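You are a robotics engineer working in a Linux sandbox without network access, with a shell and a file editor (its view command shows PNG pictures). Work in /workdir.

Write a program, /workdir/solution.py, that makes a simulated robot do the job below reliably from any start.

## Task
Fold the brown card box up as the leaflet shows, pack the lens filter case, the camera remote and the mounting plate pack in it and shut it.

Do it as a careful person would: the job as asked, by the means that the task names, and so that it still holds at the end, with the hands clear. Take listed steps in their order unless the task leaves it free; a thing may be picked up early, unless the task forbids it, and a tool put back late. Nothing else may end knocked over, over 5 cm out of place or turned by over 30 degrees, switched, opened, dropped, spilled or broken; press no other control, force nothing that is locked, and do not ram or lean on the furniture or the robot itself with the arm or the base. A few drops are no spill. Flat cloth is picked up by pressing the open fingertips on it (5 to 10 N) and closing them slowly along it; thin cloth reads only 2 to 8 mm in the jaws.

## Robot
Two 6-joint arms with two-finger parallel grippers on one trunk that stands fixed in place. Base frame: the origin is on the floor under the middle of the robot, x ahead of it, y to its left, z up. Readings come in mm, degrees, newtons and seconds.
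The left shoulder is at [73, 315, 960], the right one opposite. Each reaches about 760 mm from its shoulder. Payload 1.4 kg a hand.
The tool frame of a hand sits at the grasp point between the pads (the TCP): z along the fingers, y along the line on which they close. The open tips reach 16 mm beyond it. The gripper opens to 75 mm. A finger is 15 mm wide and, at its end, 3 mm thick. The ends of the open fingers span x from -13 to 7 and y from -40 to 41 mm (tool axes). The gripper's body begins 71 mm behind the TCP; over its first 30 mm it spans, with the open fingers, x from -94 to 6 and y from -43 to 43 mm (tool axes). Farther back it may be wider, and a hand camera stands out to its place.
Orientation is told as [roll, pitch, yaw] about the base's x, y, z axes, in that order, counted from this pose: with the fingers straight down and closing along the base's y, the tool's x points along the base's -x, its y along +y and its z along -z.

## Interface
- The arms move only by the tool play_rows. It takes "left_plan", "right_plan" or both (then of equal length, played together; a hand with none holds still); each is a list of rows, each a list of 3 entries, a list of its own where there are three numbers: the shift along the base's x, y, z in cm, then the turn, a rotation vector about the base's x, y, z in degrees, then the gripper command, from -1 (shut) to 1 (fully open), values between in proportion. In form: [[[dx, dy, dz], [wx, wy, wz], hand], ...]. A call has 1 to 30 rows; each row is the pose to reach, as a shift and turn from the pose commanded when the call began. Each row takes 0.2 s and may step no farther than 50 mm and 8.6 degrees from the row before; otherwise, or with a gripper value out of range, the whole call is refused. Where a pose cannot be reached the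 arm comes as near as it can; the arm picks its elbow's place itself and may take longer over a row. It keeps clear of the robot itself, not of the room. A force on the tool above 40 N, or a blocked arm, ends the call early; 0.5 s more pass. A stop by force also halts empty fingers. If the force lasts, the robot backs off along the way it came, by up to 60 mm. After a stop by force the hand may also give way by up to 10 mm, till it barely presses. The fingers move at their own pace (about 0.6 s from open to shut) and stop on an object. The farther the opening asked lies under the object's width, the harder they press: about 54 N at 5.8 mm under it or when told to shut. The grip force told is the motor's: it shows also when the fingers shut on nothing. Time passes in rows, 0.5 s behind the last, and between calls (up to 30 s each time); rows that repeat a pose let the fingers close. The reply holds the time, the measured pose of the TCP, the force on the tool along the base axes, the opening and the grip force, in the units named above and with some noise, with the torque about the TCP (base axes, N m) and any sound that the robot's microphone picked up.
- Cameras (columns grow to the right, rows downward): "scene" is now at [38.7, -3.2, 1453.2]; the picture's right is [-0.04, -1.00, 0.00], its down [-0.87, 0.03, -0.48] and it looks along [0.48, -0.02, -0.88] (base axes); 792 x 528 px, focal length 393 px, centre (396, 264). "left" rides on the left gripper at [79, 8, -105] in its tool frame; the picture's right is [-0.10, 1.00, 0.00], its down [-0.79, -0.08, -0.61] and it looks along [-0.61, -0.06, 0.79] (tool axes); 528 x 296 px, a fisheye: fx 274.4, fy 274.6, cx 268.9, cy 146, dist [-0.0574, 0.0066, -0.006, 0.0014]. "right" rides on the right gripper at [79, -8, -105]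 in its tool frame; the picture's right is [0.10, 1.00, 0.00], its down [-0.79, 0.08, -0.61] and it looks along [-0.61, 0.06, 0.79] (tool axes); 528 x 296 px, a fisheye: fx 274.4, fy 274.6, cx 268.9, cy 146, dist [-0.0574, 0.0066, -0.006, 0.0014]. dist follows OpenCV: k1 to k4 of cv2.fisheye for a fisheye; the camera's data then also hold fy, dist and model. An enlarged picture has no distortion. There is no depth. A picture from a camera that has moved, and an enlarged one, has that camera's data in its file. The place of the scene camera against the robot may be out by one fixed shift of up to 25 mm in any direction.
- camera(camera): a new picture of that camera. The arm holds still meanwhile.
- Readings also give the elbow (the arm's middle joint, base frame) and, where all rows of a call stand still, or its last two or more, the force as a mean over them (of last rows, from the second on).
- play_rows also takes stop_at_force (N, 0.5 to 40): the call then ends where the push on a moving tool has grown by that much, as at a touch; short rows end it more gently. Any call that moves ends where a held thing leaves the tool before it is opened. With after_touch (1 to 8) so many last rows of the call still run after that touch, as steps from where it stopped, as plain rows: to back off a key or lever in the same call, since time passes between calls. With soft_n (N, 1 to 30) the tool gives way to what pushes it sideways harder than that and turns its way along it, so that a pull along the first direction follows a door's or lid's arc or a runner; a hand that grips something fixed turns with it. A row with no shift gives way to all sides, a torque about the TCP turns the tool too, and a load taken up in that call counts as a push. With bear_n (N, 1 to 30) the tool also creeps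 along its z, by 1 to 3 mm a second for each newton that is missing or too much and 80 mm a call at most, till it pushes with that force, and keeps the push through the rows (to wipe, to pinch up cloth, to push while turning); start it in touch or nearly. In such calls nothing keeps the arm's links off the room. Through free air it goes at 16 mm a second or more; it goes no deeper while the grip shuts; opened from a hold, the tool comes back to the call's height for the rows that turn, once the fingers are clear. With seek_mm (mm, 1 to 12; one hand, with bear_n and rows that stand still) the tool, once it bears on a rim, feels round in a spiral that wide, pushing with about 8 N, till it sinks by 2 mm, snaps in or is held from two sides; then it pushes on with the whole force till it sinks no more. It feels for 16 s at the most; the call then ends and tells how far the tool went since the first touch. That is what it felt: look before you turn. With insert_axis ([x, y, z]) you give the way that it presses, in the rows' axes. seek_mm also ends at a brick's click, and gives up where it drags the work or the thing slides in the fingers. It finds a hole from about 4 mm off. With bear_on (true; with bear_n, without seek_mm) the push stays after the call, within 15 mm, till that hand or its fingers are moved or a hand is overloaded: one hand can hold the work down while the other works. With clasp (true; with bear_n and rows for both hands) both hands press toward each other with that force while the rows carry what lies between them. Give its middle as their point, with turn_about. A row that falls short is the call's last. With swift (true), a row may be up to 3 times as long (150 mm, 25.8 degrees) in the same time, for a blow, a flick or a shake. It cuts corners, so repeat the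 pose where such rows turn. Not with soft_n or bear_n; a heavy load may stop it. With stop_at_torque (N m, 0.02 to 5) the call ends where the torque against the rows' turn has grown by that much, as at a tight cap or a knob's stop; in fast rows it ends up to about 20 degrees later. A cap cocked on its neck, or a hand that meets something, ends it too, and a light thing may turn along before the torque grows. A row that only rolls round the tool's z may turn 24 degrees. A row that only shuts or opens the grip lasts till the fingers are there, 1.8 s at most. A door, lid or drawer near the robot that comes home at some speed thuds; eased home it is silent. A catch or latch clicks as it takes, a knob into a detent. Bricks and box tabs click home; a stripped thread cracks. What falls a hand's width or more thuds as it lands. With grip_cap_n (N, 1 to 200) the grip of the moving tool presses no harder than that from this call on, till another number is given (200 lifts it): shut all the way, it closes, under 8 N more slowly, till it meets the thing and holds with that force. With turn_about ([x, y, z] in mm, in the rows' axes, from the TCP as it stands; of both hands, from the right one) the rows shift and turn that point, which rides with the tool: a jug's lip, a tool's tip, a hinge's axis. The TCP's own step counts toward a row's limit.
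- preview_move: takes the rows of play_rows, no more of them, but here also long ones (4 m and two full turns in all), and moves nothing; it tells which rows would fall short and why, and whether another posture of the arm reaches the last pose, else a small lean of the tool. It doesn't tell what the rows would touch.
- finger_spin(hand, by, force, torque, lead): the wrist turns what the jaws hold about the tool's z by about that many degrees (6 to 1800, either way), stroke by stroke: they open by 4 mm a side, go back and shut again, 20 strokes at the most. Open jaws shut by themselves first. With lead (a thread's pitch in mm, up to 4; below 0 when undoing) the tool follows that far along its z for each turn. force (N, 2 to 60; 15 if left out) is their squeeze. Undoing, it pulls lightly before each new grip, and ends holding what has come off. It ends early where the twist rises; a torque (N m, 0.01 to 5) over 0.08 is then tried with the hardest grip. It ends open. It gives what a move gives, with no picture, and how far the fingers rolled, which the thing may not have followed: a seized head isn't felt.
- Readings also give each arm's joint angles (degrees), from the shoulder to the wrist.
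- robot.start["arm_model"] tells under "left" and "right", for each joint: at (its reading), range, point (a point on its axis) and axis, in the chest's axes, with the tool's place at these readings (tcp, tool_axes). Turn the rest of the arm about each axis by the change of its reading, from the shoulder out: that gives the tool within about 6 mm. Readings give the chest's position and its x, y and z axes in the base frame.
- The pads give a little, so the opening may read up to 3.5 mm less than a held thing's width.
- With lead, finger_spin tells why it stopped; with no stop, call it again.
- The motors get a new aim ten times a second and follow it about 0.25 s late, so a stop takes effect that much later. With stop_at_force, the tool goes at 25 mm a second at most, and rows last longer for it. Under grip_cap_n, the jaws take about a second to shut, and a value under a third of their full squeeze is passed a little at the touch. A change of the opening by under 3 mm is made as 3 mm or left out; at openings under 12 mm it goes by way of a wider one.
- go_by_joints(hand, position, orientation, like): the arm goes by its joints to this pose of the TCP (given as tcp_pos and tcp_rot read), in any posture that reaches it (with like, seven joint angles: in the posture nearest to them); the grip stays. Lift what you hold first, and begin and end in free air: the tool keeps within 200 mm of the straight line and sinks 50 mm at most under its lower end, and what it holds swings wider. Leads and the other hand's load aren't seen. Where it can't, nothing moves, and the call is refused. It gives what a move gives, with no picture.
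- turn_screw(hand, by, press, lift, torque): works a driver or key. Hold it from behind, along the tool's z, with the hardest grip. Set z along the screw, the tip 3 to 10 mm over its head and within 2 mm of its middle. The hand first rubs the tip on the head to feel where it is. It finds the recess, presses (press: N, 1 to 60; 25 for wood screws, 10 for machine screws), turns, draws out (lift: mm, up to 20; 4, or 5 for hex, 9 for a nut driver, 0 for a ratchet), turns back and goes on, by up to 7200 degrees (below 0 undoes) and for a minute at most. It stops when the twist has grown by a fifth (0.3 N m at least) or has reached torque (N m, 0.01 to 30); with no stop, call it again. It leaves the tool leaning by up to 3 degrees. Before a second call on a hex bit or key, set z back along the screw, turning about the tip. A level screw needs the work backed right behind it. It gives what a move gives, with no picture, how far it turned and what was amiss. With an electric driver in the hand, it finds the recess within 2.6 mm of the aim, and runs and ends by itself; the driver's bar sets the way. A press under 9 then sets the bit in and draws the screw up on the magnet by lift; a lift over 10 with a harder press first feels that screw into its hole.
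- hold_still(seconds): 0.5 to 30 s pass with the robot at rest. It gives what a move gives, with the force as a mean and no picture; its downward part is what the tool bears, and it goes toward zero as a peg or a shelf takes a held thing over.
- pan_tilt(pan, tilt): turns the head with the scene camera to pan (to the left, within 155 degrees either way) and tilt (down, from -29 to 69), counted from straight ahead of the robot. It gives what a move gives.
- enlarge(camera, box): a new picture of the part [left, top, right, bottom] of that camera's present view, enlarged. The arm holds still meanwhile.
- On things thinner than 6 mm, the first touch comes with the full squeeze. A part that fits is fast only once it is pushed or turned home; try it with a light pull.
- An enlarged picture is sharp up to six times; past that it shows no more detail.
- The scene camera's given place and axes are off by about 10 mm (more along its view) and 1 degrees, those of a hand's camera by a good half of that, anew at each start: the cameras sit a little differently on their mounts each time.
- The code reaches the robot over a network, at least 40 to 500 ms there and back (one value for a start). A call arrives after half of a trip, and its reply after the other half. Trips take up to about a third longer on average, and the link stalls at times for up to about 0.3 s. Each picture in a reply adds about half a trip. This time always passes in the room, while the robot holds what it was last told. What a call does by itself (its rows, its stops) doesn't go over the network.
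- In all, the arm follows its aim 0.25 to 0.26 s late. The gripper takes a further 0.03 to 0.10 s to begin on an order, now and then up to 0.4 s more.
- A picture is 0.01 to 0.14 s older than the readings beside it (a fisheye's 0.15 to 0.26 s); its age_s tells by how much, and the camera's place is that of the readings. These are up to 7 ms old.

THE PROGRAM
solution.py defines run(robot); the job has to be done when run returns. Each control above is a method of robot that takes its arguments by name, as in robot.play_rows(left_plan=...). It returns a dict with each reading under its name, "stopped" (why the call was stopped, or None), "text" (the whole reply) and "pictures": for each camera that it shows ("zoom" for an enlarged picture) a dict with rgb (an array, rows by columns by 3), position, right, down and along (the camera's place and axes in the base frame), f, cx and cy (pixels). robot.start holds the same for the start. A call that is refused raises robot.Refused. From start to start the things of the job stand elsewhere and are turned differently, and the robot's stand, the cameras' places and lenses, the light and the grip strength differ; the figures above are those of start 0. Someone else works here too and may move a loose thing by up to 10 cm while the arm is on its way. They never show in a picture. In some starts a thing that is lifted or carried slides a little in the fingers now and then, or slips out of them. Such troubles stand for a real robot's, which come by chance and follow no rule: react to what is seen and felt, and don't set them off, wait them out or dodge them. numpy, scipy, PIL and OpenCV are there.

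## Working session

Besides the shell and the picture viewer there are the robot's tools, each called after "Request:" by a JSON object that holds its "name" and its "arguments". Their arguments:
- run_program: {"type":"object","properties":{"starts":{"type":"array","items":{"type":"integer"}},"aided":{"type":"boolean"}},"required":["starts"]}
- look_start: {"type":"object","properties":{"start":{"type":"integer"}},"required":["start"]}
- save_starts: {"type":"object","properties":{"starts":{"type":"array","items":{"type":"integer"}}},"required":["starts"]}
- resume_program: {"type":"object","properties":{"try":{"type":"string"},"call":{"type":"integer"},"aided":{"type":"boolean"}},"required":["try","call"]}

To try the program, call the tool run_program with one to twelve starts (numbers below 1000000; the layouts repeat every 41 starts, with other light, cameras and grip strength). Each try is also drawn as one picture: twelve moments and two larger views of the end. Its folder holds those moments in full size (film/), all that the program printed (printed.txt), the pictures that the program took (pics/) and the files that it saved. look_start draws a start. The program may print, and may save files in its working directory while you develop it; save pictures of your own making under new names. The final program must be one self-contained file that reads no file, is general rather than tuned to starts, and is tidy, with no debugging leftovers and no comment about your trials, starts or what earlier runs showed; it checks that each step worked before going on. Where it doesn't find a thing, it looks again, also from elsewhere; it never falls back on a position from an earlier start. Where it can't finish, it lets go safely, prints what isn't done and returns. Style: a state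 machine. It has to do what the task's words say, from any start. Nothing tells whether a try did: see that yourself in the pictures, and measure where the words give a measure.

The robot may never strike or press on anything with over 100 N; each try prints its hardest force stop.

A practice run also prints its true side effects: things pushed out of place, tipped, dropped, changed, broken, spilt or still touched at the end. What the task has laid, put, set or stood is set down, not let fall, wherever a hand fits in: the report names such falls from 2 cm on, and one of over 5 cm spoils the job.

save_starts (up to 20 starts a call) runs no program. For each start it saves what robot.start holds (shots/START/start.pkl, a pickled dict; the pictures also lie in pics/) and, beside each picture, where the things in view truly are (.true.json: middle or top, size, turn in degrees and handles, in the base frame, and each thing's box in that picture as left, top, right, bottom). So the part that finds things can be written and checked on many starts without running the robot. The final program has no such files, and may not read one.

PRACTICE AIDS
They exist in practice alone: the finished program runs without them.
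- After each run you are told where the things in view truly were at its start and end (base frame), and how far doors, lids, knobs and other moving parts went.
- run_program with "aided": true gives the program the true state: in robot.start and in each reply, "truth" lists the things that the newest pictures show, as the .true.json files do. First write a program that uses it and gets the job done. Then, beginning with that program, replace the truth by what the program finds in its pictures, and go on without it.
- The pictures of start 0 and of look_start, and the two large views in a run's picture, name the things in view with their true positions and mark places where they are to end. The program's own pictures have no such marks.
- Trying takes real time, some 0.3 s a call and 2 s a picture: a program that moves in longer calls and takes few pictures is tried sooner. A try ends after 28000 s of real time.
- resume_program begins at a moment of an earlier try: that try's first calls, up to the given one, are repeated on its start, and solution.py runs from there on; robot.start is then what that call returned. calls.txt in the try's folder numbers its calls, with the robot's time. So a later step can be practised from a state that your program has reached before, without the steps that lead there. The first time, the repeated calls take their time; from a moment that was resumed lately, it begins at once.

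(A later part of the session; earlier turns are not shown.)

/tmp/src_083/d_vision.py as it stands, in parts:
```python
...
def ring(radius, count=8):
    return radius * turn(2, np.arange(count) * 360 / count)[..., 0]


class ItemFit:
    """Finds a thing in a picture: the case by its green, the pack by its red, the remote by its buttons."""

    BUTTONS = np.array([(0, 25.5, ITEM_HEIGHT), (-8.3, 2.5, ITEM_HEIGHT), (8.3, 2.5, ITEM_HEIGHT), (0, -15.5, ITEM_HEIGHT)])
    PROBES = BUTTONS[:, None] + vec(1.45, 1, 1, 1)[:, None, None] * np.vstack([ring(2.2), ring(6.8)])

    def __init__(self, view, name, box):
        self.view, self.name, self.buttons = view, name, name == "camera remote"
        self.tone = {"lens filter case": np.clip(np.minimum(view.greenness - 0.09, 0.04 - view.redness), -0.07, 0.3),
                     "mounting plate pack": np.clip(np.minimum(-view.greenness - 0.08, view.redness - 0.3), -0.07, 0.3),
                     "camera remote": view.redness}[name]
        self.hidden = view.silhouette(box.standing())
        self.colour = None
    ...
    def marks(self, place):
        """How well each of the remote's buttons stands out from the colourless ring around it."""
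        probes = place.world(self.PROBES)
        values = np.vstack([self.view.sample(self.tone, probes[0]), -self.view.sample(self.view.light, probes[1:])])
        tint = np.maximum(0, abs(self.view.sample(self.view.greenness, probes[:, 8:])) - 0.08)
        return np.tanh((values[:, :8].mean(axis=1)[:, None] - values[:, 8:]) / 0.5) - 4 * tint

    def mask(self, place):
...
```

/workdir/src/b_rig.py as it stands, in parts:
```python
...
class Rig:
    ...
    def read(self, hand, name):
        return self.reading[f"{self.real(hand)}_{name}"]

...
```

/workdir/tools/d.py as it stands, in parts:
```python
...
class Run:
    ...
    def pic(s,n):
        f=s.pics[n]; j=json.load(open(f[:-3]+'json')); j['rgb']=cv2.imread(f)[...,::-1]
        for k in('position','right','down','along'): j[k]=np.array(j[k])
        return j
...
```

```bash
cd /workdir && sed -n 1,300p src/e_skills.py
```

```text
# ---------------------------------------------------------------------------------------------
# Folding
# ---------------------------------------------------------------------------------------------

LEANS = (0, 10, -10, 20, -20, 30, -30)
IN_REACH = 32


def easiest(options, costs):
    index = int(np.argmin(costs))
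    return options[index], float(costs[index])


class Hands:
    """The single moves of the job. Each starts from the box as it was last seen."""

    def __init__(self, rig):
        self.rig = rig
        self.failed_grips = []

    def plane(self, hand, place, name, shift=0, side=1, lean=0):
        _, point, inward, _ = PANELS[name]
        inward = place.vector(*inward)
        return Plane(self.rig, hand, place.point(*point) + np.cross(UP, inward) * shift, inward, side, lean)

    def choose(self, hand, name, stages, leans=LEANS, play=None, load=None, edge=0):
        """The easiest way (shift, side, lean) for a hand to work at a crease, and its cost.

        Stages pair places of the box with fingertip poses (u, z, roll) that are needed there.
        A load (u, force) is pressed down in the last of these. The panel's rim, where the hand
        meets it, should lie beyond the x of an edge.
        """
        ways = [(shift * side, side, lean) for shift in np.linspace(*(play or PLAY[name]), 5)
                for side in (1, -1) for lean in leans]
        costs = np.zeros(len(ways))
        for place, keys in stages:
            planes = [self.plane(hand, place, name, *way) for way in ways]
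            tips, axes = map(np.array, zip(*(plane.keys(keys) for plane in planes)))
            costs = np.maximum(costs, strain(hand, tips, axes))
        if load:
            force = 4 * planes[0].inward - load[1] * UP
            at = np.array([plane.point(load[0], 0) for plane in planes])
            costs += np.maximum(0, sag(hand, tips[:, -1], axes[:, -1], force, at) - 15)
        costs += [3 * max(0, edge - plane.point(-DEPTH[name], 0)[0]) for plane in planes]
        return easiest(ways, costs + [abs(shift) / 50 + 0.15 * abs(lean) for shift, _, lean in ways])

    def pressing_axes(self, hand, tips, bodies, along, strict=3):
        """Tool axes for shut fingers on the card, with the hand's width along a direction."""
        options = [(frame(-body, turn(2, yaw) @ along), strict * abs(sind(yaw)) + 3 * index)
                   for index, body in enumerate(bodies) for yaw in range(0, 360, 15)]
        axes = np.array([[option] * len(tips) for option, _ in options])
        costs = strain(hand, np.array(tips), axes) + [extra for _, extra in options]
        return easiest(options, costs)[0][0]

    def drag(self, start, goal, table_edge):
        """Slide the flat blank under two fingertips."""
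        spots = {}
        for hand, b in zip(HANDS, (110, -200)):
            short = max(table_edge + 35, 290) - min(place.point(0, b)[0] for place in (start, goal))
            spots[hand] = (np.clip(short, -20, 70), b)
        axes = {}
        for hand, out in zip(HANDS, (1, -1)):
            tips = [place.point(*spots[hand], z) for place in (start, goal) for z in (3, 70)]
            bodies = [vec(-back, 0.35 * out, 1) for back in (0, 0.25, 0.5)]
            axes[hand] = self.pressing_axes(hand, tips, bodies, vec(0, out, 0))

        def both(tips, press=0, pulls=dict.fromkeys(HANDS, 0)):
            return {hand: [aim(hand, tip, axes[hand], 0, pulls[hand] - UP * press) for tip in tips[hand]]
                    for hand in HANDS}

        def over(places, z):
            return {hand: [place.point(*spots[hand], z) for place in places] for hand in HANDS}

        for hand, poses in both(over([start], 60)).items():
            self.rig.travel(hand, poses[0])
        self.rig.move(**both(over([start], 14)), rest=1, grip_cap_n=200)
        self.rig.move(**both(over([start], 1), 5), step=10)
        ways = {hand: goal.point(*spot) - start.point(*spot) for hand, spot in spots.items()}
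        headings = {hand: way / max(length(way), 15) for hand, way in ways.items()}
        ends = {hand: self.rig.tip(hand) + ways[hand] + 8 * headings[hand] for hand in HANDS}
        pulls = {hand: 3.5 * headings[hand] for hand in HANDS}
        places = [start.towards(goal, share) for share in (0.25, 0.5, 0.75, 1)]
        for _ in range(4):
            self.rig.move(**both(over(places, 1), 5, pulls), step=15, rest=1)
            short = {hand: (ends[hand] - self.rig.tip(hand)) * (1, 1, 0) for hand in HANDS}
            if max(map(length, short.values())) < 6:
                break
            places = [goal]
            pulls = {hand: pulls[hand] + short[hand] / max(6, length(short[hand]) / 2) for hand in HANDS}
        tips = {hand: self.rig.tip(hand) for hand in HANDS}
        self.rig.move(**both({hand: [tips[hand]] for hand in HANDS}, 3))
        self.rig.move(**both({hand: [tips[hand] + UP * z for z in (10, 20, 80)] for hand in HANDS}))

    def carry(self, box, goal):
        """Slide the box by a side that stands."""
        options = []
        for name in SIDES:
            angle = box.angles[name]
            if angle > 60:
                keys = [(*(vec(0, 1.5) + r * ray(angle)), angle - 90) for r in (37, 100)]
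                for hand in HANDS:
                    way, cost = self.choose(hand, name, [(box.place, keys), (goal, keys)], play=(-35, 35))
                    options.append((cost, hand, name, way))
        _, hand, name, way = min(options)
        angle = box.angles[name]

        def pose(place, height, width):
            return self.plane(hand, place, name, *way).pose(*(vec(0, 1.5) + height * ray(angle)), angle - 90, width)

        self.rig.travel(hand, pose(box.place, 100, 40))
        self.rig.move(**{hand: [pose(box.place, 80, 40), pose(box.place, 37, 40)]}, rest=1)
        self.rig.move(**{hand: [jaws(0)]}, rest=1, grip_cap_n=200)
        path = [pose(box.place.towards(goal, share), 37, 0) for share in np.linspace(0, 1, 7)[1:]]
        self.rig.move(**{hand: path}, step=20, swing=5, rest=1)
        self.rig.settle(hand, path[-1])
        self.rig.move(**{hand: [jaws(30), pose(goal, 100, 30)]})

    def hold(self, hand, place, a, b, press, lean=(0, 0), pull=0):
        """Pin the card to the table with shut fingers, the hand leaning by angles along a and b."""
        tip = place.point(a, b, CARD)
        body = place.vector(*np.tan(np.radians(lean)), 1)
        axes = self.pressing_axes(hand, [tip], [body], place.vector(1, 0), 25)
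        self.rig.travel(hand, aim(hand, tip + 100 * UP, axes))
        self.rig.move(**{hand: [aim(hand, tip + 75 * UP, axes, 0), aim(hand, tip + 15 * UP, axes, 0)]},
                      rest=1, grip_cap_n=200)
        self.rig.move(**{hand: [aim(hand, tip, axes, 0, -2 * UP),
                                aim(hand, tip, axes, 0, place.vector(0, pull, -press))]}, step=12)
        return hand, tip, axes

    def unhold(self, hold):
        hand, tip, axes = hold
        self.rig.move(**{hand: [aim(hand, tip + lift, axes, 0) for lift in (10 * UP, 50 * UP - 65 * axes[:, 2])]}, step=20)

    def pry(self, box, name, hand, table_edge, offset):
        """Start a panel that lies flat: one fingertip pins its crease, the other levers its edge."""
        depth, press = DEPTH[name], 20
        keys = ((-30, 0, -4), (-26, 10, 18), (-23, 18, 38))
        way, _ = self.choose(hand, name, [(box.place, keys)], load=(15, press), edge=table_edge + 20)
        plane = self.plane(hand, box.place, name, *way)
        width, middle, roll = min(75, depth + 22), 2 - depth / 2 + offset + 3 * min(0, plane.inward[0]), -3.0

        def flat(z, width, force):
            return plane.pose(middle, z, roll, width, push=(0, -force), at=(middle, 0))

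        plane.arrive(flat(70, width, 0), flat(15, width, 0), times=2)
        plane.go(flat(1.5, width, 2), flat(1.5, width, 0.6 * press), step=12)
        z = np.clip(plane.where()[1], -10, 10)
        gain, former = 0.07, 0
        for _ in range(5):
            plane.go(flat(z, width, 0.8 * press))
            centre = plane.pressure_centre()
            if -26 < centre < 4:
                break
            gain *= 0.6 if centre * former < 0 else 1
            former, roll = centre, roll + gain * (-11 - centre)
        plane.go(flat(z, depth + 5, 0.8 * press), grip_cap_n=30)
        plane.level = roll

        def lever(roll, shift, push):
            return plane.pose(u, z, roll, depth - 15, width / 2, (push, -press), (u + shift, 0))

        for roll, squeeze in ((4, 8), (12, 10), (21, 12), (30, 13), (38, 14)):
            width = plane.width()
            u, z = plane.where(width / 2)
            lead = [lever(0, -width / 2, 0), lever(0, -width / 3, 1), lever(1, -width / 6, 2)] if roll == 4 else []
            plane.go(*lead, lever(roll, min(roll, 23) * 13 / press, 3), swing=3, grip_cap_n=squeeze)
            if self.rig.squeeze(hand) < 2 and plane.width() < depth - 8:
                break
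        width = plane.width()
        plane.go(plane.pose(u, z, 0.8 * roll, 75, width / 2, (0, -5), (u, 0)),
                 plane.pose(u, z + 8, 0.3 * roll, 75, width / 2), plane.pose(u, 70, 0, 75, 37.5), step=20, swing=6)

    def pinch(self, plane, depth, angle):
        """Shut the jaws on a panel that has left the table; this stands it upright between them."""
        width = min(75, depth * cosd(angle) + 22)
        z = 0 if angle < 35 else depth * sind(angle) - 22
        bite = depth * sind(angle) - z
        middle = width / 2 - depth * cosd(angle) - 13
        plane.arrive(plane.pose(middle, 90, 0, width), plane.pose(middle, max(z + 15, 15), 0, width))
        if z:
            plane.go(plane.pose(middle, z + 1.5, 0, width))
        else:
            plane.go(*[plane.pose(middle, 1.5, 0, width, push=(0, -force), at=(middle, 0)) for force in (2, 5)],
                     step=12)
            plane.bias = plane.bias + UP * np.clip(plane.where()[1] - 1.5, -8, 8)
        touch = bite / np.tan(np.radians(min(angle, 85)))
        poses = []
        for width, lead in [(w, w + 5) for w in np.arange(touch + 4, 12, -5)] + [(0, 10), (0, 5), (0, 0)]:
            now = max(angle, atand(bite, lead))
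            u = min(lead, touch) / 2 - depth * cosd(now)
            poses.append(plane.pose(u, 1.5 + depth * sind(now) - bite, 0, width, push=(0, -4), at=(u / 2, 0)))
        plane.go(*poses, rest=1)
        if 1 < plane.width() < 8:
            return True
        plane.go(jaws(40), plane.pose(0, 100, 0, 40))
        return False

    @staticmethod
    def crease_under(plane):
        """Where the pinched panel's crease is (u), and how far above it the fingertips are."""
        u, z = plane.where()
        radius = (z - 1.5) / cosd(plane.roll())
        return u - radius * sind(plane.roll()), radius

    def fold_over(self, box, name, hand, goal):
        """Pinch a panel, slide the box to the goal by it, and fold it so far that it rests upright."""
        depth = DEPTH[name]
        r = depth - 20
        for peak in range(56 if name in SIDES else 48, 39, -4):
            stages = [(box.place, ((-25, 0, 0), (0, r, 0), (0, 90, 0))),
                      (goal, ((0, r, 0), (0, 90, 0), (r * sind(peak), r * cosd(peak), peak)))]
            way, cost = self.choose(hand, name, stages, leans=LEANS[:5])
            if cost < IN_REACH:
                break
        plane = self.plane(hand, box.place, name, *way)
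        if not self.pinch(plane, depth, box.angles[name]):
            return False
        foot, radius = self.crease_under(plane)
        floor = plane.bias[2]

        def roll(place, angle, press, moment, out=0, width=0):
            plane = self.plane(hand, place, name, *way)
            plane.bias = UP * floor
            u, z = vec(foot, 1.5) + (radius - floor + out) * ray(90 + angle)
            return plane.pose(u, z, angle, width, push=(0, -press), at=(foot + 1000 * moment / max(press, 1), 0))

        if not box.place.near(goal, 1, 1):
            path = [roll(box.place.towards(goal, share), 0, 0, 0) for share in np.linspace(0, 1, 5)]
            plane.go(*path, step=20, swing=5, rest=1)
        plane.go(*[roll(goal, angle, 4, 0.2) for angle in np.linspace(0, peak, 7)[1:]], rest=1)
        self.rig.wait(5.5)
        held = 1 < plane.width() < 8 and plane.roll() > peak - 15
        rest = (76 + peak) * 0.63 - 90
        plane.go(*[roll(goal, angle, 1, 0) for angle in np.linspace(peak, rest, 5)[1:]],
                 jaws(30), roll(goal, rest, 0, 0, 45, 30))
        return held

    def flatten(self, box, name, hand, peak):
        """Press a standing panel far over, between a fingertip on the card and one behind it."""
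        depth, press, shove = DEPTH[name], 17, 5
        u = min(69 - depth * cosd(box.angles[name]), depth + 8)
        keys = ((u - 37, 0, 0), (u - 37, 80, 0), (u - 32, 22, 32), (u - 10, 10, 32))
        way, _ = self.choose(hand, name, [(box.place, keys)], load=(u - 5, press))
        plane = self.plane(hand, box.place, name, *way)
        tips, axes = plane.keys(keys)
        press *= min(1, 18.5 / sag(hand, tips[-1], axes[-1], 4 * plane.inward - press * UP, plane.point(u - 5, 0)))
        z = 3

        def pose(roll, width, force, back=0, push=0):
            return plane.pose(u, z, roll, width, width / 2, (push, -force), (u - back, 0))

        plane.arrive(plane.pose(u, 85, 0, 75, 37.5), plane.pose(u, 75, 0, 75, 37.5))
        plane.go(plane.pose(u, 15, 0, 75, 37.5), pose(4, 75, 2), pose(4, 75, 7), step=20)
        u, z = plane.where(37.5)
        plane.bias = vec(0, 0, 0)
        touch = vec(0, 1.5) + min(35, depth - 15) * ray(peak) + 1.5 * ray(peak - 90)
        width, roll = np.hypot(u - touch[0], touch[1] - 4), atand(touch[1] - 4, u - touch[0])
        if roll > 32:
            slope = np.tan(np.radians(180 - peak))
            width, roll = (u * slope - 1) / (sind(32) + cosd(32) * slope), 32
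        plane.go(pose(4, 75, press), pose(32, 70, press, 0, shove / 2),
                 *[pose(32, w, press, 8, shove) for w in np.linspace(70, width + 6, 6)[1:]], swing=5, rest=1)
        plane.go(pose(roll, width, press, 10, shove / 2), rest=2)
        self.rig.wait(5)
        u = plane.where(plane.width() / 2)[0]
        plane.go(pose(roll, width + 6, 0.7 * press, 5), pose(25, 50, 8), pose(15, 72, 6), pose(8, 75, 3),
                 plane.pose(u - 3, z + 15, 3, 75, 37.5), plane.pose(u - 10, 85, 0, 75, 37.5), step=20)

    def turn_ear(self, box, name):
        """Pinch an ear from above and twist it round its crease."""
        side_name, point, inward, _ = PANELS[name]
        sign, stand = np.sign(point[0]), box.angles[side_name]
        corner = box.place.point(sign * HALF, point[1], CARD / 2)
        straight = -box.place.vector(*inward)
        start, peak = max(20, box.angles[name]), 151

        def directions(tilt, angle):
            up = box.place.vector(sign * cosd(tilt), 0, sind(tilt))
            return up, straight * cosd(angle) + box.place.vector(-sign * sind(tilt), 0, cosd(tilt)) * sind(angle)

        def target(way, angle, height, free=False):
            side, lean, tilt = way
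            up, out = directions(tilt, angle)
            axes = frame(out * sind(lean) - up * cosd(lean), out * side)
            if not free:
                return corner + up * height + out * 40, axes
            true_up, out = directions(stand, angle if angle > 40 else angle / 3)
            return corner + true_up * 45 + up * (height - 45) + out * 40, axes

        ways = [(side, lean, tilt) for side in (1, -1) for lean in LEANS[:5] for tilt in (78, 85, 92, 99)]
        keys = ((start, 85, True), (start, 35), (peak / 2, 35), (peak, 35), (75, 85, True))
        tips, axes = (np.array([[target(way, *key)[part] for key in keys] for way in ways]) for part in (0, 1))
        margins = inverse_kinematics("left", tips - axes @ TIP, axes)[1].min(-1)
        way, _ = easiest(ways, [0.3 * (abs(lean) + abs(tilt - 85)) for _, lean, tilt in ways] - np.minimum(margins, 15))

        def pose(angle, height, width, press=0, free=False):
            return aim("left", *target(way, angle, height, free), width, -press * UP)
```

```bash
cd /workdir && sed -n 300,580p src/e_skills.py
```

```text
        self.rig.travel("left", pose(start, 85, 36, free=True))
        self.rig.move(left=[pose(start, 80, 36, free=True)], rest=1)
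        self.rig.move(left=[pose(start, 37, 36, free=True)], rest=1)
        self.rig.move(left=[jaws(0), pose(start, 37, 0)], grip_cap_n=200)
        self.rig.move(left=[pose(angle, 37, 0, 2) for angle in np.linspace(start, peak, 19)[1:]], swing=8.2, rest=1)
        self.rig.wait(5)
        rest = (peak - 14) * 0.64
        self.rig.move(left=[pose(angle, 37, 0) for angle in np.linspace(peak, rest, 8)[1:]], swing=8.2)
        self.rig.move(left=[jaws(28), pose(rest, 85, 28, free=True)])

    def lift_front(self, box):
        """Pinch the inner wall and swing the front wall up by it, so that both stay half folded."""
        plane = self.plane("left", box.place, "inner", side=-1)
        if not self.pinch(plane, DEPTH["inner"], box.angles["inner"]):
            return False
        radius = self.crease_under(plane)[1]
        hold = self.hold("right", box.place, -25, -18, 18, lean=(-8, -32), pull=3)
        plane = self.plane("left", box.place, "front", side=-1)

        def pose(angle, roll, force, width=0):
            edge = vec(0, 1.5) + WALL * ray(angle)
            return plane.pose(*(edge + radius * ray(90 + roll)), roll, width, push=force * ray(angle + 90), at=edge)

        plane.go(*[pose(angle, 25 * angle / 85, 4.5) for angle in (10, 20, 30, 40, 55, 70, 85)], step=15)
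        self.rig.wait(3)
        plane.go(pose(70, 15, 2), pose(52, 0, 0), rest=1)
        plane.go(jaws(30), pose(52, 0, 0).raised(45, 30))
        self.unhold(hold)
        return True

    def roll_front(self, box):
        """Stand the front wall up, roll the inner wall over the ears and press its tabs home."""
        hold = self.hold("right", box.place, 0, -15, 18, lean=(-5, -25), pull=3)
        plane = self.plane("left", box.place, "front", -42, side=-1)
        self.rig.travel("left", plane.straddle(-110, 100, -30, 72))
        plane.go(plane.straddle(-110, 100, -30, 72), plane.straddle(-115, 45, -68, 72),
                 plane.straddle(-100, 32, -68, 72), rest=1, grip_cap_n=200)
        plane.bias = self.rig.settle("left", plane.straddle(-100, 32, -68, 72))
        poses = [plane.straddle(u, 32, -68, 72, (force, 0)) for u, force in ((-50, 2), (-20, 2.5), (-2.5, 4))]
        poses += [plane.span(on_inner_wall(fold, 46), vec(-3, 34), (3, min(-2, -5 * sind(fold))))
                  for fold in (50, 65, 80, 90, 100)]
        plane.go(*poses, step=22, swing=6, rest=1)
        plane.go(*[plane.span(vec(*inner), vec(-5, z), (0, -force), inner)
                   for inner, z, force in (((45, 48), 34, 8), ((43, 38), 28, 12), ((40, 28), 22, 12))], step=12, rest=2)
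        plane.go(*[plane.span(vec(u, z), vec(-2, z), (0, -force)) for u, z, force in
                   ((37, 18, 8), (31, 13, 5), (24, 12, 2), (18, 12, 2), (14, 12, 2))], rest=3)
        clicked = plane.width() < 40 and plane.where()[1] < 48 and self.seat_tabs(plane)
        plane.go(jaws(75), rest=2)
        self.rig.lift("left", 90)
        self.unhold(hold)
        return clicked

    def seat_tabs(self, plane):
        """Bear down on the wall's top with the fingers' roots. The tips squeeze the tabs over their slots, then let go."""
        def pose(force, width, lean=24, z=16):
            plane.lean = -lean
            tip, axes = plane.point(3.4, z) + plane.bias, plane.axes(0)
            return aim("left", tip, axes, width, -force * UP, tip + axes @ vec(-90, 0, -87))

        def ramp(forces, width, **options):
            plane.go(*[pose(force, width) for force in forces], **options)

        self.rig.sounds = ""
        plane.go(*[pose(4, 15, lean, 12) for lean in (12, 18, 24)], swing=4, rest=2)
        for _ in range(5):
            ramp((4, 8, 14, 20, 25), 15, rest=8)
            ramp((18, 10, 3), 15, rest=1)
            if "click" in self.rig.sounds:
                break
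            ramp((3,), 0, rest=4)
            ramp((10, 17, 22, 26), 0, rest=2)
            ramp((26,), 15, rest=3)
        plane.go(pose(0, 15, 24, 28))
        return "click" in self.rig.sounds

    def plane_for(self, hand, place, name, poses, sides=(1, -1)):
        """The plane in which a hand reaches all that poses(plane) gives most easily."""
        leans = LEANS + (40, -40)
        planes = [self.plane(hand, place, name, 0, side, lean) for side in sides for lean in leans]
        rows = [poses(plane) for plane in planes]
        axes = np.array([[pose.axes for pose in row] for row in rows])
        tips = np.array([[pose.position for pose in row] for row in rows]) + axes @ TIP
        return easiest(planes, strain(hand, tips, axes) + [0.15 * abs(plane.lean) for plane in planes])[0]

    def raise_back(self, box):
        """Lift the lid by its flap, then push it on from below until the back wall is upright."""
        flap, top = box.angles["flap"], 58
        rest = (top - 22) * 0.55
        hold = self.hold("left", box.place, 0, 25, 12, lean=(0, 25))

        def by_flap(plane, angle, out, width, force=0):
            bend = min(0.42 * angle, 8)
            tip = on_lid(angle - bend, bend, LID) + out * ray(angle + flap)
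            return plane.pose(*tip, 0.92 * angle + flap - 90, width, push=force * ray(angle + 90))

        def from_below(plane, angle, force=0, slip=0):
            tip = on_lid(angle, 0, LID + slip, -2) - 42 * ray(max(angle, 44))
            return plane.pose(*tip, 0.4 * max(0, angle - 44) - 65, 0, push=force * ray(angle + 90))

        def from_behind(plane, angle, force=0):
            return plane.pose(*on_lid(90, angle, 135, -4), -45, 0, push=force * ray(180 + angle))

        if box.angles["back"] + box.angles["lid"] < 17:
            keys = ((0, 80), (0, 26), (25, 26), (top, 26), (20, 75))
            plane = self.plane_for("right", box.place, "back", lambda p: [by_flap(p, *key, 0) for key in keys])
            plane.arrive(by_flap(plane, 0, 80, 40), by_flap(plane, 0, 70, 40))
            plane.go(by_flap(plane, 0, 26, 40), rest=1)
            plane.go(jaws(0), rest=2)
            plane.go(*[by_flap(plane, angle, 26, 0, 1.5) for angle in np.linspace(0, top, 9)[1:]], step=25, rest=5)
            plane.go(*[by_flap(plane, angle, 26, 0) for angle in np.linspace(top, rest, 4)[1:]], step=25)
            plane.go(jaws(30), by_flap(plane, rest, 75, 30))
        else:
            rest = box.angles["back"] + box.angles["lid"]
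        plane = self.plane_for("right", box.place, "back",
                               lambda p: [from_below(p, angle) for angle in (rest - 5, 50, 90)] + [from_behind(p, 30)])
        edge = on_lid(rest, 0, LID)
        self.rig.travel("right", plane.pose(*(edge + (-50, 80)), -10, 0))
        plane.go(plane.pose(*(edge + (-50, 0)), -55, 0), plane.pose(*(edge + (-20, -40)), -65, 0),
                 from_below(plane, rest - 4), rest=1)
        plane.go(*[from_below(plane, angle, 1.2, 0.08 * (angle - rest)) for angle in np.linspace(rest, 90, 8)], step=25)
        plane.go(from_behind(plane, 12, 2.5), from_behind(plane, 24, 2), from_behind(plane, 32, 1.5), rest=10)
        plane.go(from_behind(plane, 15), *[from_below(plane, angle) for angle in (90, 75, 60)],
                 plane.pose(-170, 220, -20, 0))
        self.unhold(hold)

    def shut_lid(self, box):
        """The right hand brings the lid over, the left hand tucks its flap in, the right presses it home."""
        def behind(plane, angle, forward=0, down=0):
            wall, start, way = vec(-1.5, 48), on_lid(90, angle, 0, -5.5), ray(90 + angle)
            along = way @ (wall - start)
            lid = start + way * (along + np.sqrt(along**2 - length(wall - start)**2 + 73**2))
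            return plane.span(lid, wall, (forward, -down), lid)

        def stop(angle, forward):
            pose = behind(back, angle)
            tip = back.point(-1.5, 48)
            return aim("right", pose.position + pose.axes @ TIP, pose.axes, pose.width, back.inward * forward, tip)

        def over(plane, angle, distance, width, slant=36, push=(0, 0)):
            u, z = on_lid(90, angle, distance, -2)
            return plane.pose(2 * HALF - u, z, 90 - angle - slant, width, width / 2, push)

        front = self.plane_for("left", box.place, "front", lambda p: [
            p.straddle(-14, 100, 0, 36), p.straddle(-2, 30, 0, 10), p.straddle(-2, 30, -35, 36),
            p.straddle(-50, 100, -35, 36), over(p, 40, 150, 75, 50), over(p, 79, 120, 50)])
        back = self.plane_for("right", box.place, "back", lambda p: [
            p.straddle(-200, 28, -68, 30), p.straddle(-100, 28, -68, 50), behind(p, 20), behind(p, 90)])

        front.arrive(front.straddle(-14, 100, 0, 36), front.straddle(-14, 75, 0, 36))
        front.go(front.straddle(-14, 30, 0, 36))
        front.go(jaws(0), rest=4, grip_cap_n=15)
        lean_out = [front.straddle(-2, 30, roll, width, (force, 0))
                    for roll, width, force in ((-5, 14, 2), (-15, 22, 3), (-25, 30, 3), (-35, 36, 3))]
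        if box.angles["lid"] > 28:
            front.go(*[front.straddle(-2, 30, roll, width) for roll, width in ((-15, 22), (-35, 36))])
            lean_out = lean_out[-1:]
        back.arrive(back.straddle(-250, 110, -45, 30), back.straddle(-230, 28, -68, 30))
        back.go(back.straddle(-120, 28, -68, 40), back.straddle(-75, 35, -68, 60, (1, 0)),
                back.straddle(-40, 44, -68, 73, (2, 0)), behind(back, 20, 4), step=20, rest=1)
        front.go(*lean_out)
        back.go(*[behind(back, angle, 3, angle / 25) for angle in (30, 40, 50)], swing=6, rest=1)
        self.rig.move(right=[behind(back, 52, 0, 2.5)], left=[front.straddle(-2, 30, -35, 36)])
        front.go(front.straddle(-50, 100, -35, 36), front.straddle(-60, 190, -10, 75), front.straddle(0, 205, 0, 75))
        front.go(over(front, 54, 138, 75, 36), over(front, 62, 135, 75, 30, (0, -1)), step=15, rest=1)
        self.rig.move(left=[over(front, 63, 135, 62, 33, (1, -1)), over(front, 64, 128, 52, 36, (2, -1)),
                            over(front, 65, 122, 50, 36, (3.5, -1))],
                      right=[stop(54, 1), stop(54, 2), stop(54, 3.5)], step=8, rest=2)
        self.rig.move(left=[over(front, angle, 122, 50, 36, (3.5, -2)) for angle in (70, 75, 79)],
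                      right=[stop(angle, 3.5) for angle in (58, 63, 68)], step=8, rest=2)
        self.rig.move(left=[over(front, 79, 126, 62, 25, (1, -2))], right=[behind(back, 81, 1, 5)], swing=4, rest=1)
        front.go(over(front, 68, 135, 75, 25), front.straddle(-60, 150, -10, 75))
        back.go(behind(back, 86, 0, 8), behind(back, 92, 0, 15), swing=3, rest=10)
        back.go(behind(back, 90), behind(back, 88).raised(25), step=8, rest=1)
        self.rig.lift("right", 100)

    def press_lid(self, box):
        """Press a lid home whose flap has gone in part of the way."""
        tip = box.place.point(0, 45, CARD + WALL)
        axes = self.pressing_axes("left", [tip, tip + 90 * UP], [UP, vec(-0.3, 0.2, 1)], box.place.vector(1, 0))
        self.rig.travel("left", aim("left", tip + 110 * UP, axes))
        self.rig.move(left=[aim("left", tip + 70 * UP, axes, 0)], rest=2)
        self.rig.move(left=[aim("left", tip, axes, 0, -force * UP) for force in (2, 8)], step=8, rest=10)
        self.rig.move(left=[aim("left", tip + height * UP, axes, 0) for height in (10, 90)], step=15)

    def grips(self, name, item, obstacles, leans, skews=(0,)):
        """Planes in which a hand can take a thing across its width, each with its cost."""
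        width, depth = ITEMS[name]
        reach = min(75, width + 26) / 2 + 3
        ways = [(quarter + skew, side, lean, 0.25 * abs(skew) + 0.15 * abs(lean))
                for quarter in ((0, 90) if width == depth else (0,))
                for skew in skews for side in (1, -1) for lean in leans]
        result = []
        for hand in HANDS:
            planes = [Plane(self.rig, hand, item.origin, item.vector(cosd(yaw), sind(yaw)), side, lean)
                      for yaw, side, lean, _ in ways]
            tips, axes = map(np.array, zip(*(plane.keys(((0, 2, 0), (0, 40, 0), (0, 80, 0))) for plane in planes)))
            outline = np.vstack([grid((7, -20), (-reach, reach), [0]), HAND_BODY])
            points = tips[:, :1] + outline @ np.swapaxes(axes[:, 0], -1, -2)
            costs = strain(hand, tips, axes) + [way[-1] for way in ways] + 2 * obstacles(points).max(-1)
            for failed in self.failed_grips:
                if failed.hand == hand and length(failed.origin - item.origin) < 20:
                    costs += 10 * (angle_between(axes[:, 0], failed.axes(0)) < 15)
            result += zip(planes, costs)
        return sorted(result, key=lambda grip: grip[1])

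    def reach_for(self, plane, name, roll=0):
        """Hover where the hand's camera sees the thing ahead of the open fingers."""
        back = plane.along * plane.side * 20
        above, ready = (plane.pose(0, z + roll / 4, roll, min(75, ITEMS[name][0] + 26)) for z in (90, 60))
        self.rig.travel(plane.hand, above)
        plane.go(Pose(ready.position + back, ready.axes, ready.width), rest=2, grip_cap_n=200)

    def pick(self, plane, name):
        """Go down round a thing until the fingertips feel the table, and take it."""
        width = min(75, ITEMS[name][0] + 26)
        plane.go(plane.pose(0, 34, 0, width), rest=1)
        plane.bias = self.rig.settle(plane.hand, plane.pose(0, 34, 0, width))
        plane.go(plane.pose(0, 14, 0, width), *[plane.pose(0, 0, 0, width, push=(0, -force)) for force in (2, 6)],
                 step=14)
        floor = plane.where()[1]
        if floor < 11:
            plane.go(plane.pose(0, floor + 2, 0, width), plane.pose(0, floor + 2, 0, 0), rest=5, grip_cap_n=30)
            if self.holds(plane.hand, name):
                plane.bias = plane.bias + UP * floor
                return True
        plane.go(jaws(width), plane.pose(0, 80, 0, width))
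        self.failed_grips.append(plane)
        return False

    def holds(self, hand, name):
        return abs(self.rig.width(hand) - ITEMS[name][0] + 1.5) < 5 and self.rig.squeeze(hand) > 5

    def put(self, source, target, name, height):
        """Carry the held thing at a height from one plane's origin to another's and set it down."""
        hand, width = source.hand, ITEMS[name][0] + 9
        target.bias = UP * source.bias[2]
        path = [source.pose(0, 25, 0, 0)]
        for share in np.linspace(0, 1, 6):
            path.append(self.aloft(source, target, share, height))
        path.append(target.pose(0, min(height, 75), 0, 0))
        for poses in (path[:2], path[2:]):
            source.go(*poses, rest=1)
            if not self.holds(hand, name):
                return False
        lead = self.rig.settle(hand, path[-1])
        target.bias = target.bias + lead * (1, 1, 0)
        target.go(target.pose(0, 14, 0, 0), step=15)
        target.go(target.pose(0, 1, 0, 0, push=(0, -4)), step=6, rest=1)
        z = target.where()[1] - source.bias[2] + lead[2]
        target.go(target.pose(0, min(z, 20), 0, 0), jaws(width), rest=3)
        target.go(target.pose(0, 85, 0, width), step=20)
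        return True

    @staticmethod
    def aloft(source, target, share, height):
        """A pose on the way between two planes, turning the way that the wrist allows."""
        ends = [plane.pose(0, height, 0, 0) for plane in (source, target)]
        low = [plane.pose(0, 60, 0, 0) for plane in (source, target)]
        joints = [inverse_kinematics(source.hand, pose.position, pose.axes)[0] for pose in low]
        axes = forward_kinematics(source.hand, joints[0] + share * (joints[1] - joints[0]))[3]
        tips = [pose.position + pose.axes @ TIP for pose in ends]
        tip = tips[0] + share * (tips[1] - tips[0])
        return aim(source.hand, tip, tilted_into_reach(source.hand, tip, axes), 0)

    def raking_way(self, item, shift, starts):
        """The easiest way (plane, roll, start) to slide a thing. Of the starts along the shift, the first is the best."""
        options = [(Plane(self.rig, hand, item.origin, unit(shift), side), roll, start)
                   for start in starts for hand in HANDS for side in (1, -1) for roll in (20, 35, 42, 50, 57)]
        costs = [strain(plane.hand, *plane.keys(((start - 8, 8, roll), (start, 70, roll), (start + length(shift), 8, roll))))
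                 + 0.2 * roll + 12 * starts.index(start) for plane, roll, start in options]
        return easiest(options, costs)[0]

    def rake(self, plane, roll, start, distance):
        """Press shut fingers on a thing that the jaws cannot take, or hook them over its edge, and slide it."""
        plane.go(plane.pose(start, 42, roll, 0), rest=2)
        plane.bias = self.rig.settle(plane.hand, plane.pose(start, 42, roll, 0))
        plane.go(plane.pose(start, ITEM_HEIGHT - 5, roll, 0, push=(0, -3)), step=8, rest=1)
        z = plane.where()[1]
        plane.go(plane.pose(start + distance, z, roll, 0, push=(1.5, -3)), step=12, rest=1)
        self.rig.lift(plane.hand, 70)
```

```bash
cd /workdir && cat tools/ibench.py tools/d.py; ls -d */ ; ls runs 2>/dev/null | tail -30
```

```text
exec(open('/workdir/tools/d.py').read())
import multiprocessing as mp
def job(name):
    r=Run(name)
    if not r.ok or 'box' not in r.S['truth']: return []
    e=r.eyes(); out=[]; sg=r.sign
    t=r.S['truth']['box']; T=Place(t['centre'][0],t['centre'][1]*sg,wrap(t['yaw']+180) if sg>0 else -wrap(t['yaw'])); M=Place(*r.S['box'][:3])
    def tr(ev,n):
        t=ev['truth'][n]; p=M.world(T.local(vec(t['centre'][0],t['centre'][1]*sg,740))); return Place(p[0],p[1],t['yaw']*sg+M.yaw-T.yaw)
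    ev=[x for x in r.D if x['tag'] in('survey','box')]; done=set()
    for n,f in sorted(r.pics.items()):
        if not('scene' in f or 'zoom' in f): continue
        b=[x for x in ev if x['n']<=n]; a=[x for x in ev if x['n']>n]
        if not b: continue
        b=b[-1]; a=a[0] if a else b; box=mk(b.get('now') or b['box']); v=None
        if b['n']==n or n-b['n']>12: continue
        for it in ITEMS:
            if it not in b['truth']: continue
            P=tr(a,it)
            if length(tr(b,it).origin-P.origin)>2: continue
            key=(it,round(P.x/5),round(P.y/5),'zoom' in f,b['n']//200)
            if key in done: continue
            v=v or e.from_head(r.pic(n))
            if not v.shows(item_corners(it,P)).all(): continue
            done.add(key)
            F=ItemFit(v,it,box); Q=dict(sorted(map(F.fit,F.seeds(np.uint8((GROUND[...,0]>e.table_edge)&(abs(GROUND[...,1])<680)))),key=lambda f:-f[1])); L=[p for p in Q if Q[p]>.3]; F.quality=Q.get
            good=[p for p in L if length(p.origin-P.origin)<20]; bad=[p for p in L if length(p.origin-P.origin)>=20]
            out.append((name,n,it.split()[-1],v.pixel_size(P.origin),F.quality(good[0]) if good else -1,length(good[0].origin-P.origin) if good else -1,abs(wrap(good[0].yaw-P.yaw,90)) if good else -1,F.quality(bad[0]) if bad else 0,(round(P.x),round(P.y)),(round(bad[0].x),round(bad[0].y)) if bad else None))
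    return out
names=[os.path.basename(d) for p in sys.argv[1:] for d in sorted(glob.glob('/workdir/runs/'+p)) if os.path.exists(d+'/data.pkl')]
R=sum(mp.Pool().map(job,names),[])
for it in('case','remote','pack'):
  for lo,hi in((0,.8),(.8,9)):
    A=np.array([x[3:8] for x in R if x[2]==it and lo<x[3]<=hi]).reshape(-1,5); G=A[A[:,1]>0]
    if len(G): print(it,'px',lo,'n',len(A),'missed',len(A)-len(G),'q min/med %.2f %.2f'%(G[:,1].min(),np.median(G[:,1])),'err med/max %.1f %.1f'%(np.median(G[:,2]),G[:,2].max()),'yaw %.1f %.1f'%(np.median(G[:,3]),G[:,3].max()),'false',(A[:,4]>0).sum())
for x in R:
    if x[4]<.42 or x[7]>0 or x[6]>8: print(*['%.2f'%y if isinstance(y,(float,np.floating)) else y for y in x])
import sys,glob,json,pickle,re,os
exec(''.join(open(f).read() for f in sorted(glob.glob('/workdir/src/[a-z]_*.py'))))
np.set_printoptions(precision=1,suppress=True,linewidth=200)
class Run:
    def __init__(s,name):
        s.d='/workdir/runs/'+name; s.D=pickle.load(open(s.d+'/data.pkl','rb')); s.S=[e for e in s.D if e['tag']=='survey'][-1]; s.sign=s.S['sign']
        calls=[l.split() for l in open(s.d+'/calls.txt') if l[0].isdigit()]; s.calls={int(c[0]):c[3] for c in calls}
        pics=sorted([f for f in glob.glob(s.d+'/pics/*.png') if not os.path.basename(f).startswith('000')],key=lambda f:int(os.path.basename(f).split('_')[0]))
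        ns=[n for n,c in s.calls.items() if c in('camera','enlarge')]; s.pics=dict(zip(ns[::-1],pics[::-1])); s.ok=len(ns)==len(pics)
    def pic(s,n):
        f=s.pics[n]; j=json.load(open(f[:-3]+'json')); j['rgb']=cv2.imread(f)[...,::-1]
        for k in('position','right','down','along'): j[k]=np.array(j[k])
        return j
    def eyes(s):
        class R: sign=s.sign
        e=Eyes(R); n=min(k for k,f in s.pics.items() if 'scene' in f and k>100); e.head=View(s.pic(n),s.sign); e.head.position,e.head.axes=s.S['head'][:2]
        e.colours=s.S['colours']; e.background=np.float32(s.S['background']); e.table_edge=s.S['edge']; e.room=cv2.imread(s.d+'/room.png',0)[::-1,::-1]/3.; return e
def mk(t): return Box(Place(*t[:3]),t[3])
def draw(im,v,b,c):
    for S in b.solids():
        p=v.project((S[::2]+S[1::2])/2); cv2.polylines(im,[np.int32(p*16)],True,c,1,cv2.LINE_AA,4)
__pycache__/
dev/
pics/
runs/
shots/
src/
start0/
tools/
view/
092_start14
093_start14
094_start1
094_start12
094_start15
094_start16
094_start17
094_start19
094_start2
094_start20
094_start39
094_start6
094_start7
094_start9
095_start0
096_start0
097_start0
098_start9
099_start21
099_start23
099_start24
099_start27
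099_start29
099_start30
099_start31
099_start33
099_start34
099_start35
099_start7
099_start9
```

```bash
cd /workdir && ls runs/099_start33/pics | tail -8; cat tools/mont.py; python3 - <<'E'
import cv2,glob
fs=sorted(glob.glob('/workdir/runs/099_start33/pics/76[01]_zoom.png'))
print(fs)
im=cv2.imread(fs[0]); print(im.shape)
cv2.imwrite('/workdir/view/a.png',im)
E
```

```text
763_zoom.json
763_zoom.png
764_zoom.json
764_zoom.png
765_zoom.json
765_zoom.png
768_left.json
768_left.png
import cv2,numpy as np,glob,sys,os
# usage: mont.py rundir pattern cols width [indices]
cv2.imwrite('view/a.png',np.zeros((8,8,3),np.uint8)); d=sys.argv[1]
if d=='last': d=sorted(glob.glob('runs/*'))[-1]
elif not os.path.isdir(d): d=sorted(glob.glob(f'runs/{d}*'))[-1]
fs=sorted(glob.glob(f'{d}/{sys.argv[2]}'),key=lambda f:os.path.basename(f))
cols=int(sys.argv[3]);w=int(sys.argv[4])
if len(sys.argv)>5: fs=eval('fs[%s]'%sys.argv[5]) if ':' in sys.argv[5] else [fs[int(i)] for i in sys.argv[5].split(',')]
ims=[]
for f in fs:
    im=cv2.imread(f)
    if not ims: h=int(w*im.shape[0]/im.shape[1])
    im=cv2.resize(im,(w,h),interpolation=cv2.INTER_AREA);cv2.putText(im,os.path.basename(f)[:-4],(4,16),0,.5,(0,0,255),2);ims.append(im)
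while len(ims)%cols: ims.append(ims[0]*0)
cv2.imwrite('view/a.png',np.vstack([np.hstack(ims[i:i+cols]) for i in range(0,len(ims),cols)]));print(d,len(fs))
['/workdir/runs/099_start33/pics/760_zoom.png', '/workdir/runs/099_start33/pics/761_zoom.png']
(528, 792, 3)
```

View /workdir/view/a.png

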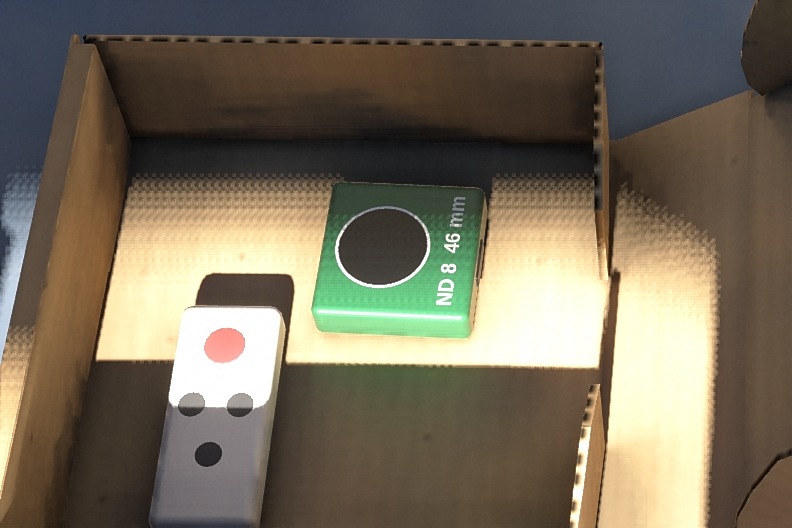

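```bash
cd /workdir && cp -r src /tmp/src_099 && python3 - <<'E'
import re
def sub(f,a,b,n=1):
    s=open(f).read(); assert s.count(a)>=1,(f,a); s=s.replace(a,b) if n==0 else s.replace(a,b,n); open(f,'w').write(s)
V='src/d_vision.py'; J='src/f_job.py'; M='src/c_model.py'; K='src/e_skills.py'
sub(V,'''np.vstack([ring(2.2), ring(6.8)])''','''np.vstack([ring(3), ring(6.8)])''')
sub(V,'''        return np.tanh((values[:, :8].mean(axis=1)[:, None] - values[:, 8:]) / 0.5) - 4 * tint
''','''        return np.tanh((values[:, :8] - values[:, 8:]) / 0.5) - 4 * tint
''')
E
time python3 tools/ibench.py '083_*' '094_*' '099_*'
```

```text
case px 0 n 163 missed 0 q min/med 0.31 0.63 err med/max 2.0 5.2 yaw 2.4 5.1 false 0
case px 0.8 n 16 missed 1 q min/med 0.41 0.67 err med/max 2.1 5.2 yaw 1.3 17.7 false 0
remote px 0 n 163 missed 6 q min/med 0.36 0.72 err med/max 2.1 14.5 yaw 0.6 33.8 false 0
remote px 0.8 n 12 missed 4 q min/med 0.32 0.51 err med/max 1.6 4.6 yaw 0.5 1.6 false 0
pack px 0 n 145 missed 0 q min/med 0.70 0.81 err med/max 2.5 5.8 yaw 0.4 1.4 false 0
pack px 0.8 n 12 missed 0 q min/med 0.69 0.80 err med/max 2.9 5.1 yaw 0.7 4.1 false 0
083_start10 724 remote 0.45 0.40 14.17 33.82 0 (401, 160) None
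083_start13 724 remote 2.75 0.32 1.67 0.22 0 (398, 158) None
083_start25 208 remote 0.42 -1 -1 -1 0 (715, 332) None
083_start25 601 remote 0.33 0.36 14.49 33.24 0 (402, 162) None
094_start1 632 remote 0.37 0.41 2.45 0.76 0 (403, 162) None
094_start16 619 case 2.73 0.62 5.17 9.36 0 (470, 105) None
094_start16 674 remote 2.57 -1 -1 -1 0 (379, 42) None
094_start17 648 case 0.37 0.31 0.69 2.41 0 (462, 111) None
094_start2 587 remote 0.35 -1 -1 -1 0 (405, 160) None
094_start20 143 case 0.47 0.33 3.76 1.38 0 (390, 439) None
094_start20 222 case 0.47 0.32 3.38 1.84 0 (390, 439) None
094_start20 423 case 0.47 0.32 3.49 1.49 0 (390, 439) None
094_start6 710 remote 1.89 0.42 1.05 0.24 0 (378, 47) None
099_start23 252 case 2.83 -1 -1 -1 0 (343, 433) None
099_start23 252 remote 3.24 -1 -1 -1 0 (645, 391) None
099_start33 256 case 2.54 0.41 4.87 17.69 0 (495, 539) None
099_start33 256 remote 2.40 -1 -1 -1 0 (488, 434) None
099_start33 705 remote 0.34 -1 -1 -1 0 (403, 159) None
099_start33 706 remote 2.06 -1 -1 -1 0 (403, 159) None
099_start7 221 remote 0.41 -1 -1 -1 0 (302, 435) None
099_start7 420 remote 0.41 -1 -1 -1 0 (302, 435) None
099_start7 614 remote 0.41 -1 -1 -1 0 (302, 435) None
real	0m59.292s
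user	1m45.540s
sys	0m2.361s
```

```bash
cd /workdir && cp /tmp/src_099/d_vision.py src/d_vision.py && cat > tools/crop.py <<'E'
exec(open('/workdir/tools/d.py').read())
ims=[]
for a in sys.argv[1:]:
    n,k=a.split(':'); im=Run(n).pic(int(k))['rgb'][...,::-1]; ims.append(cv2.resize(im,(528,352),interpolation=cv2.INTER_AREA))
while len(ims)%3: ims.append(ims[0]*0)
cv2.imwrite('view/a.png',np.vstack([np.hstack(ims[i:i+3]) for i in range(0,len(ims),3)]))
E
python3 tools/crop.py 083_start10:724 083_start25:601 083_start25:208 094_start2:587 099_start7:221 094_start20:143
```

```text
(no output)
```

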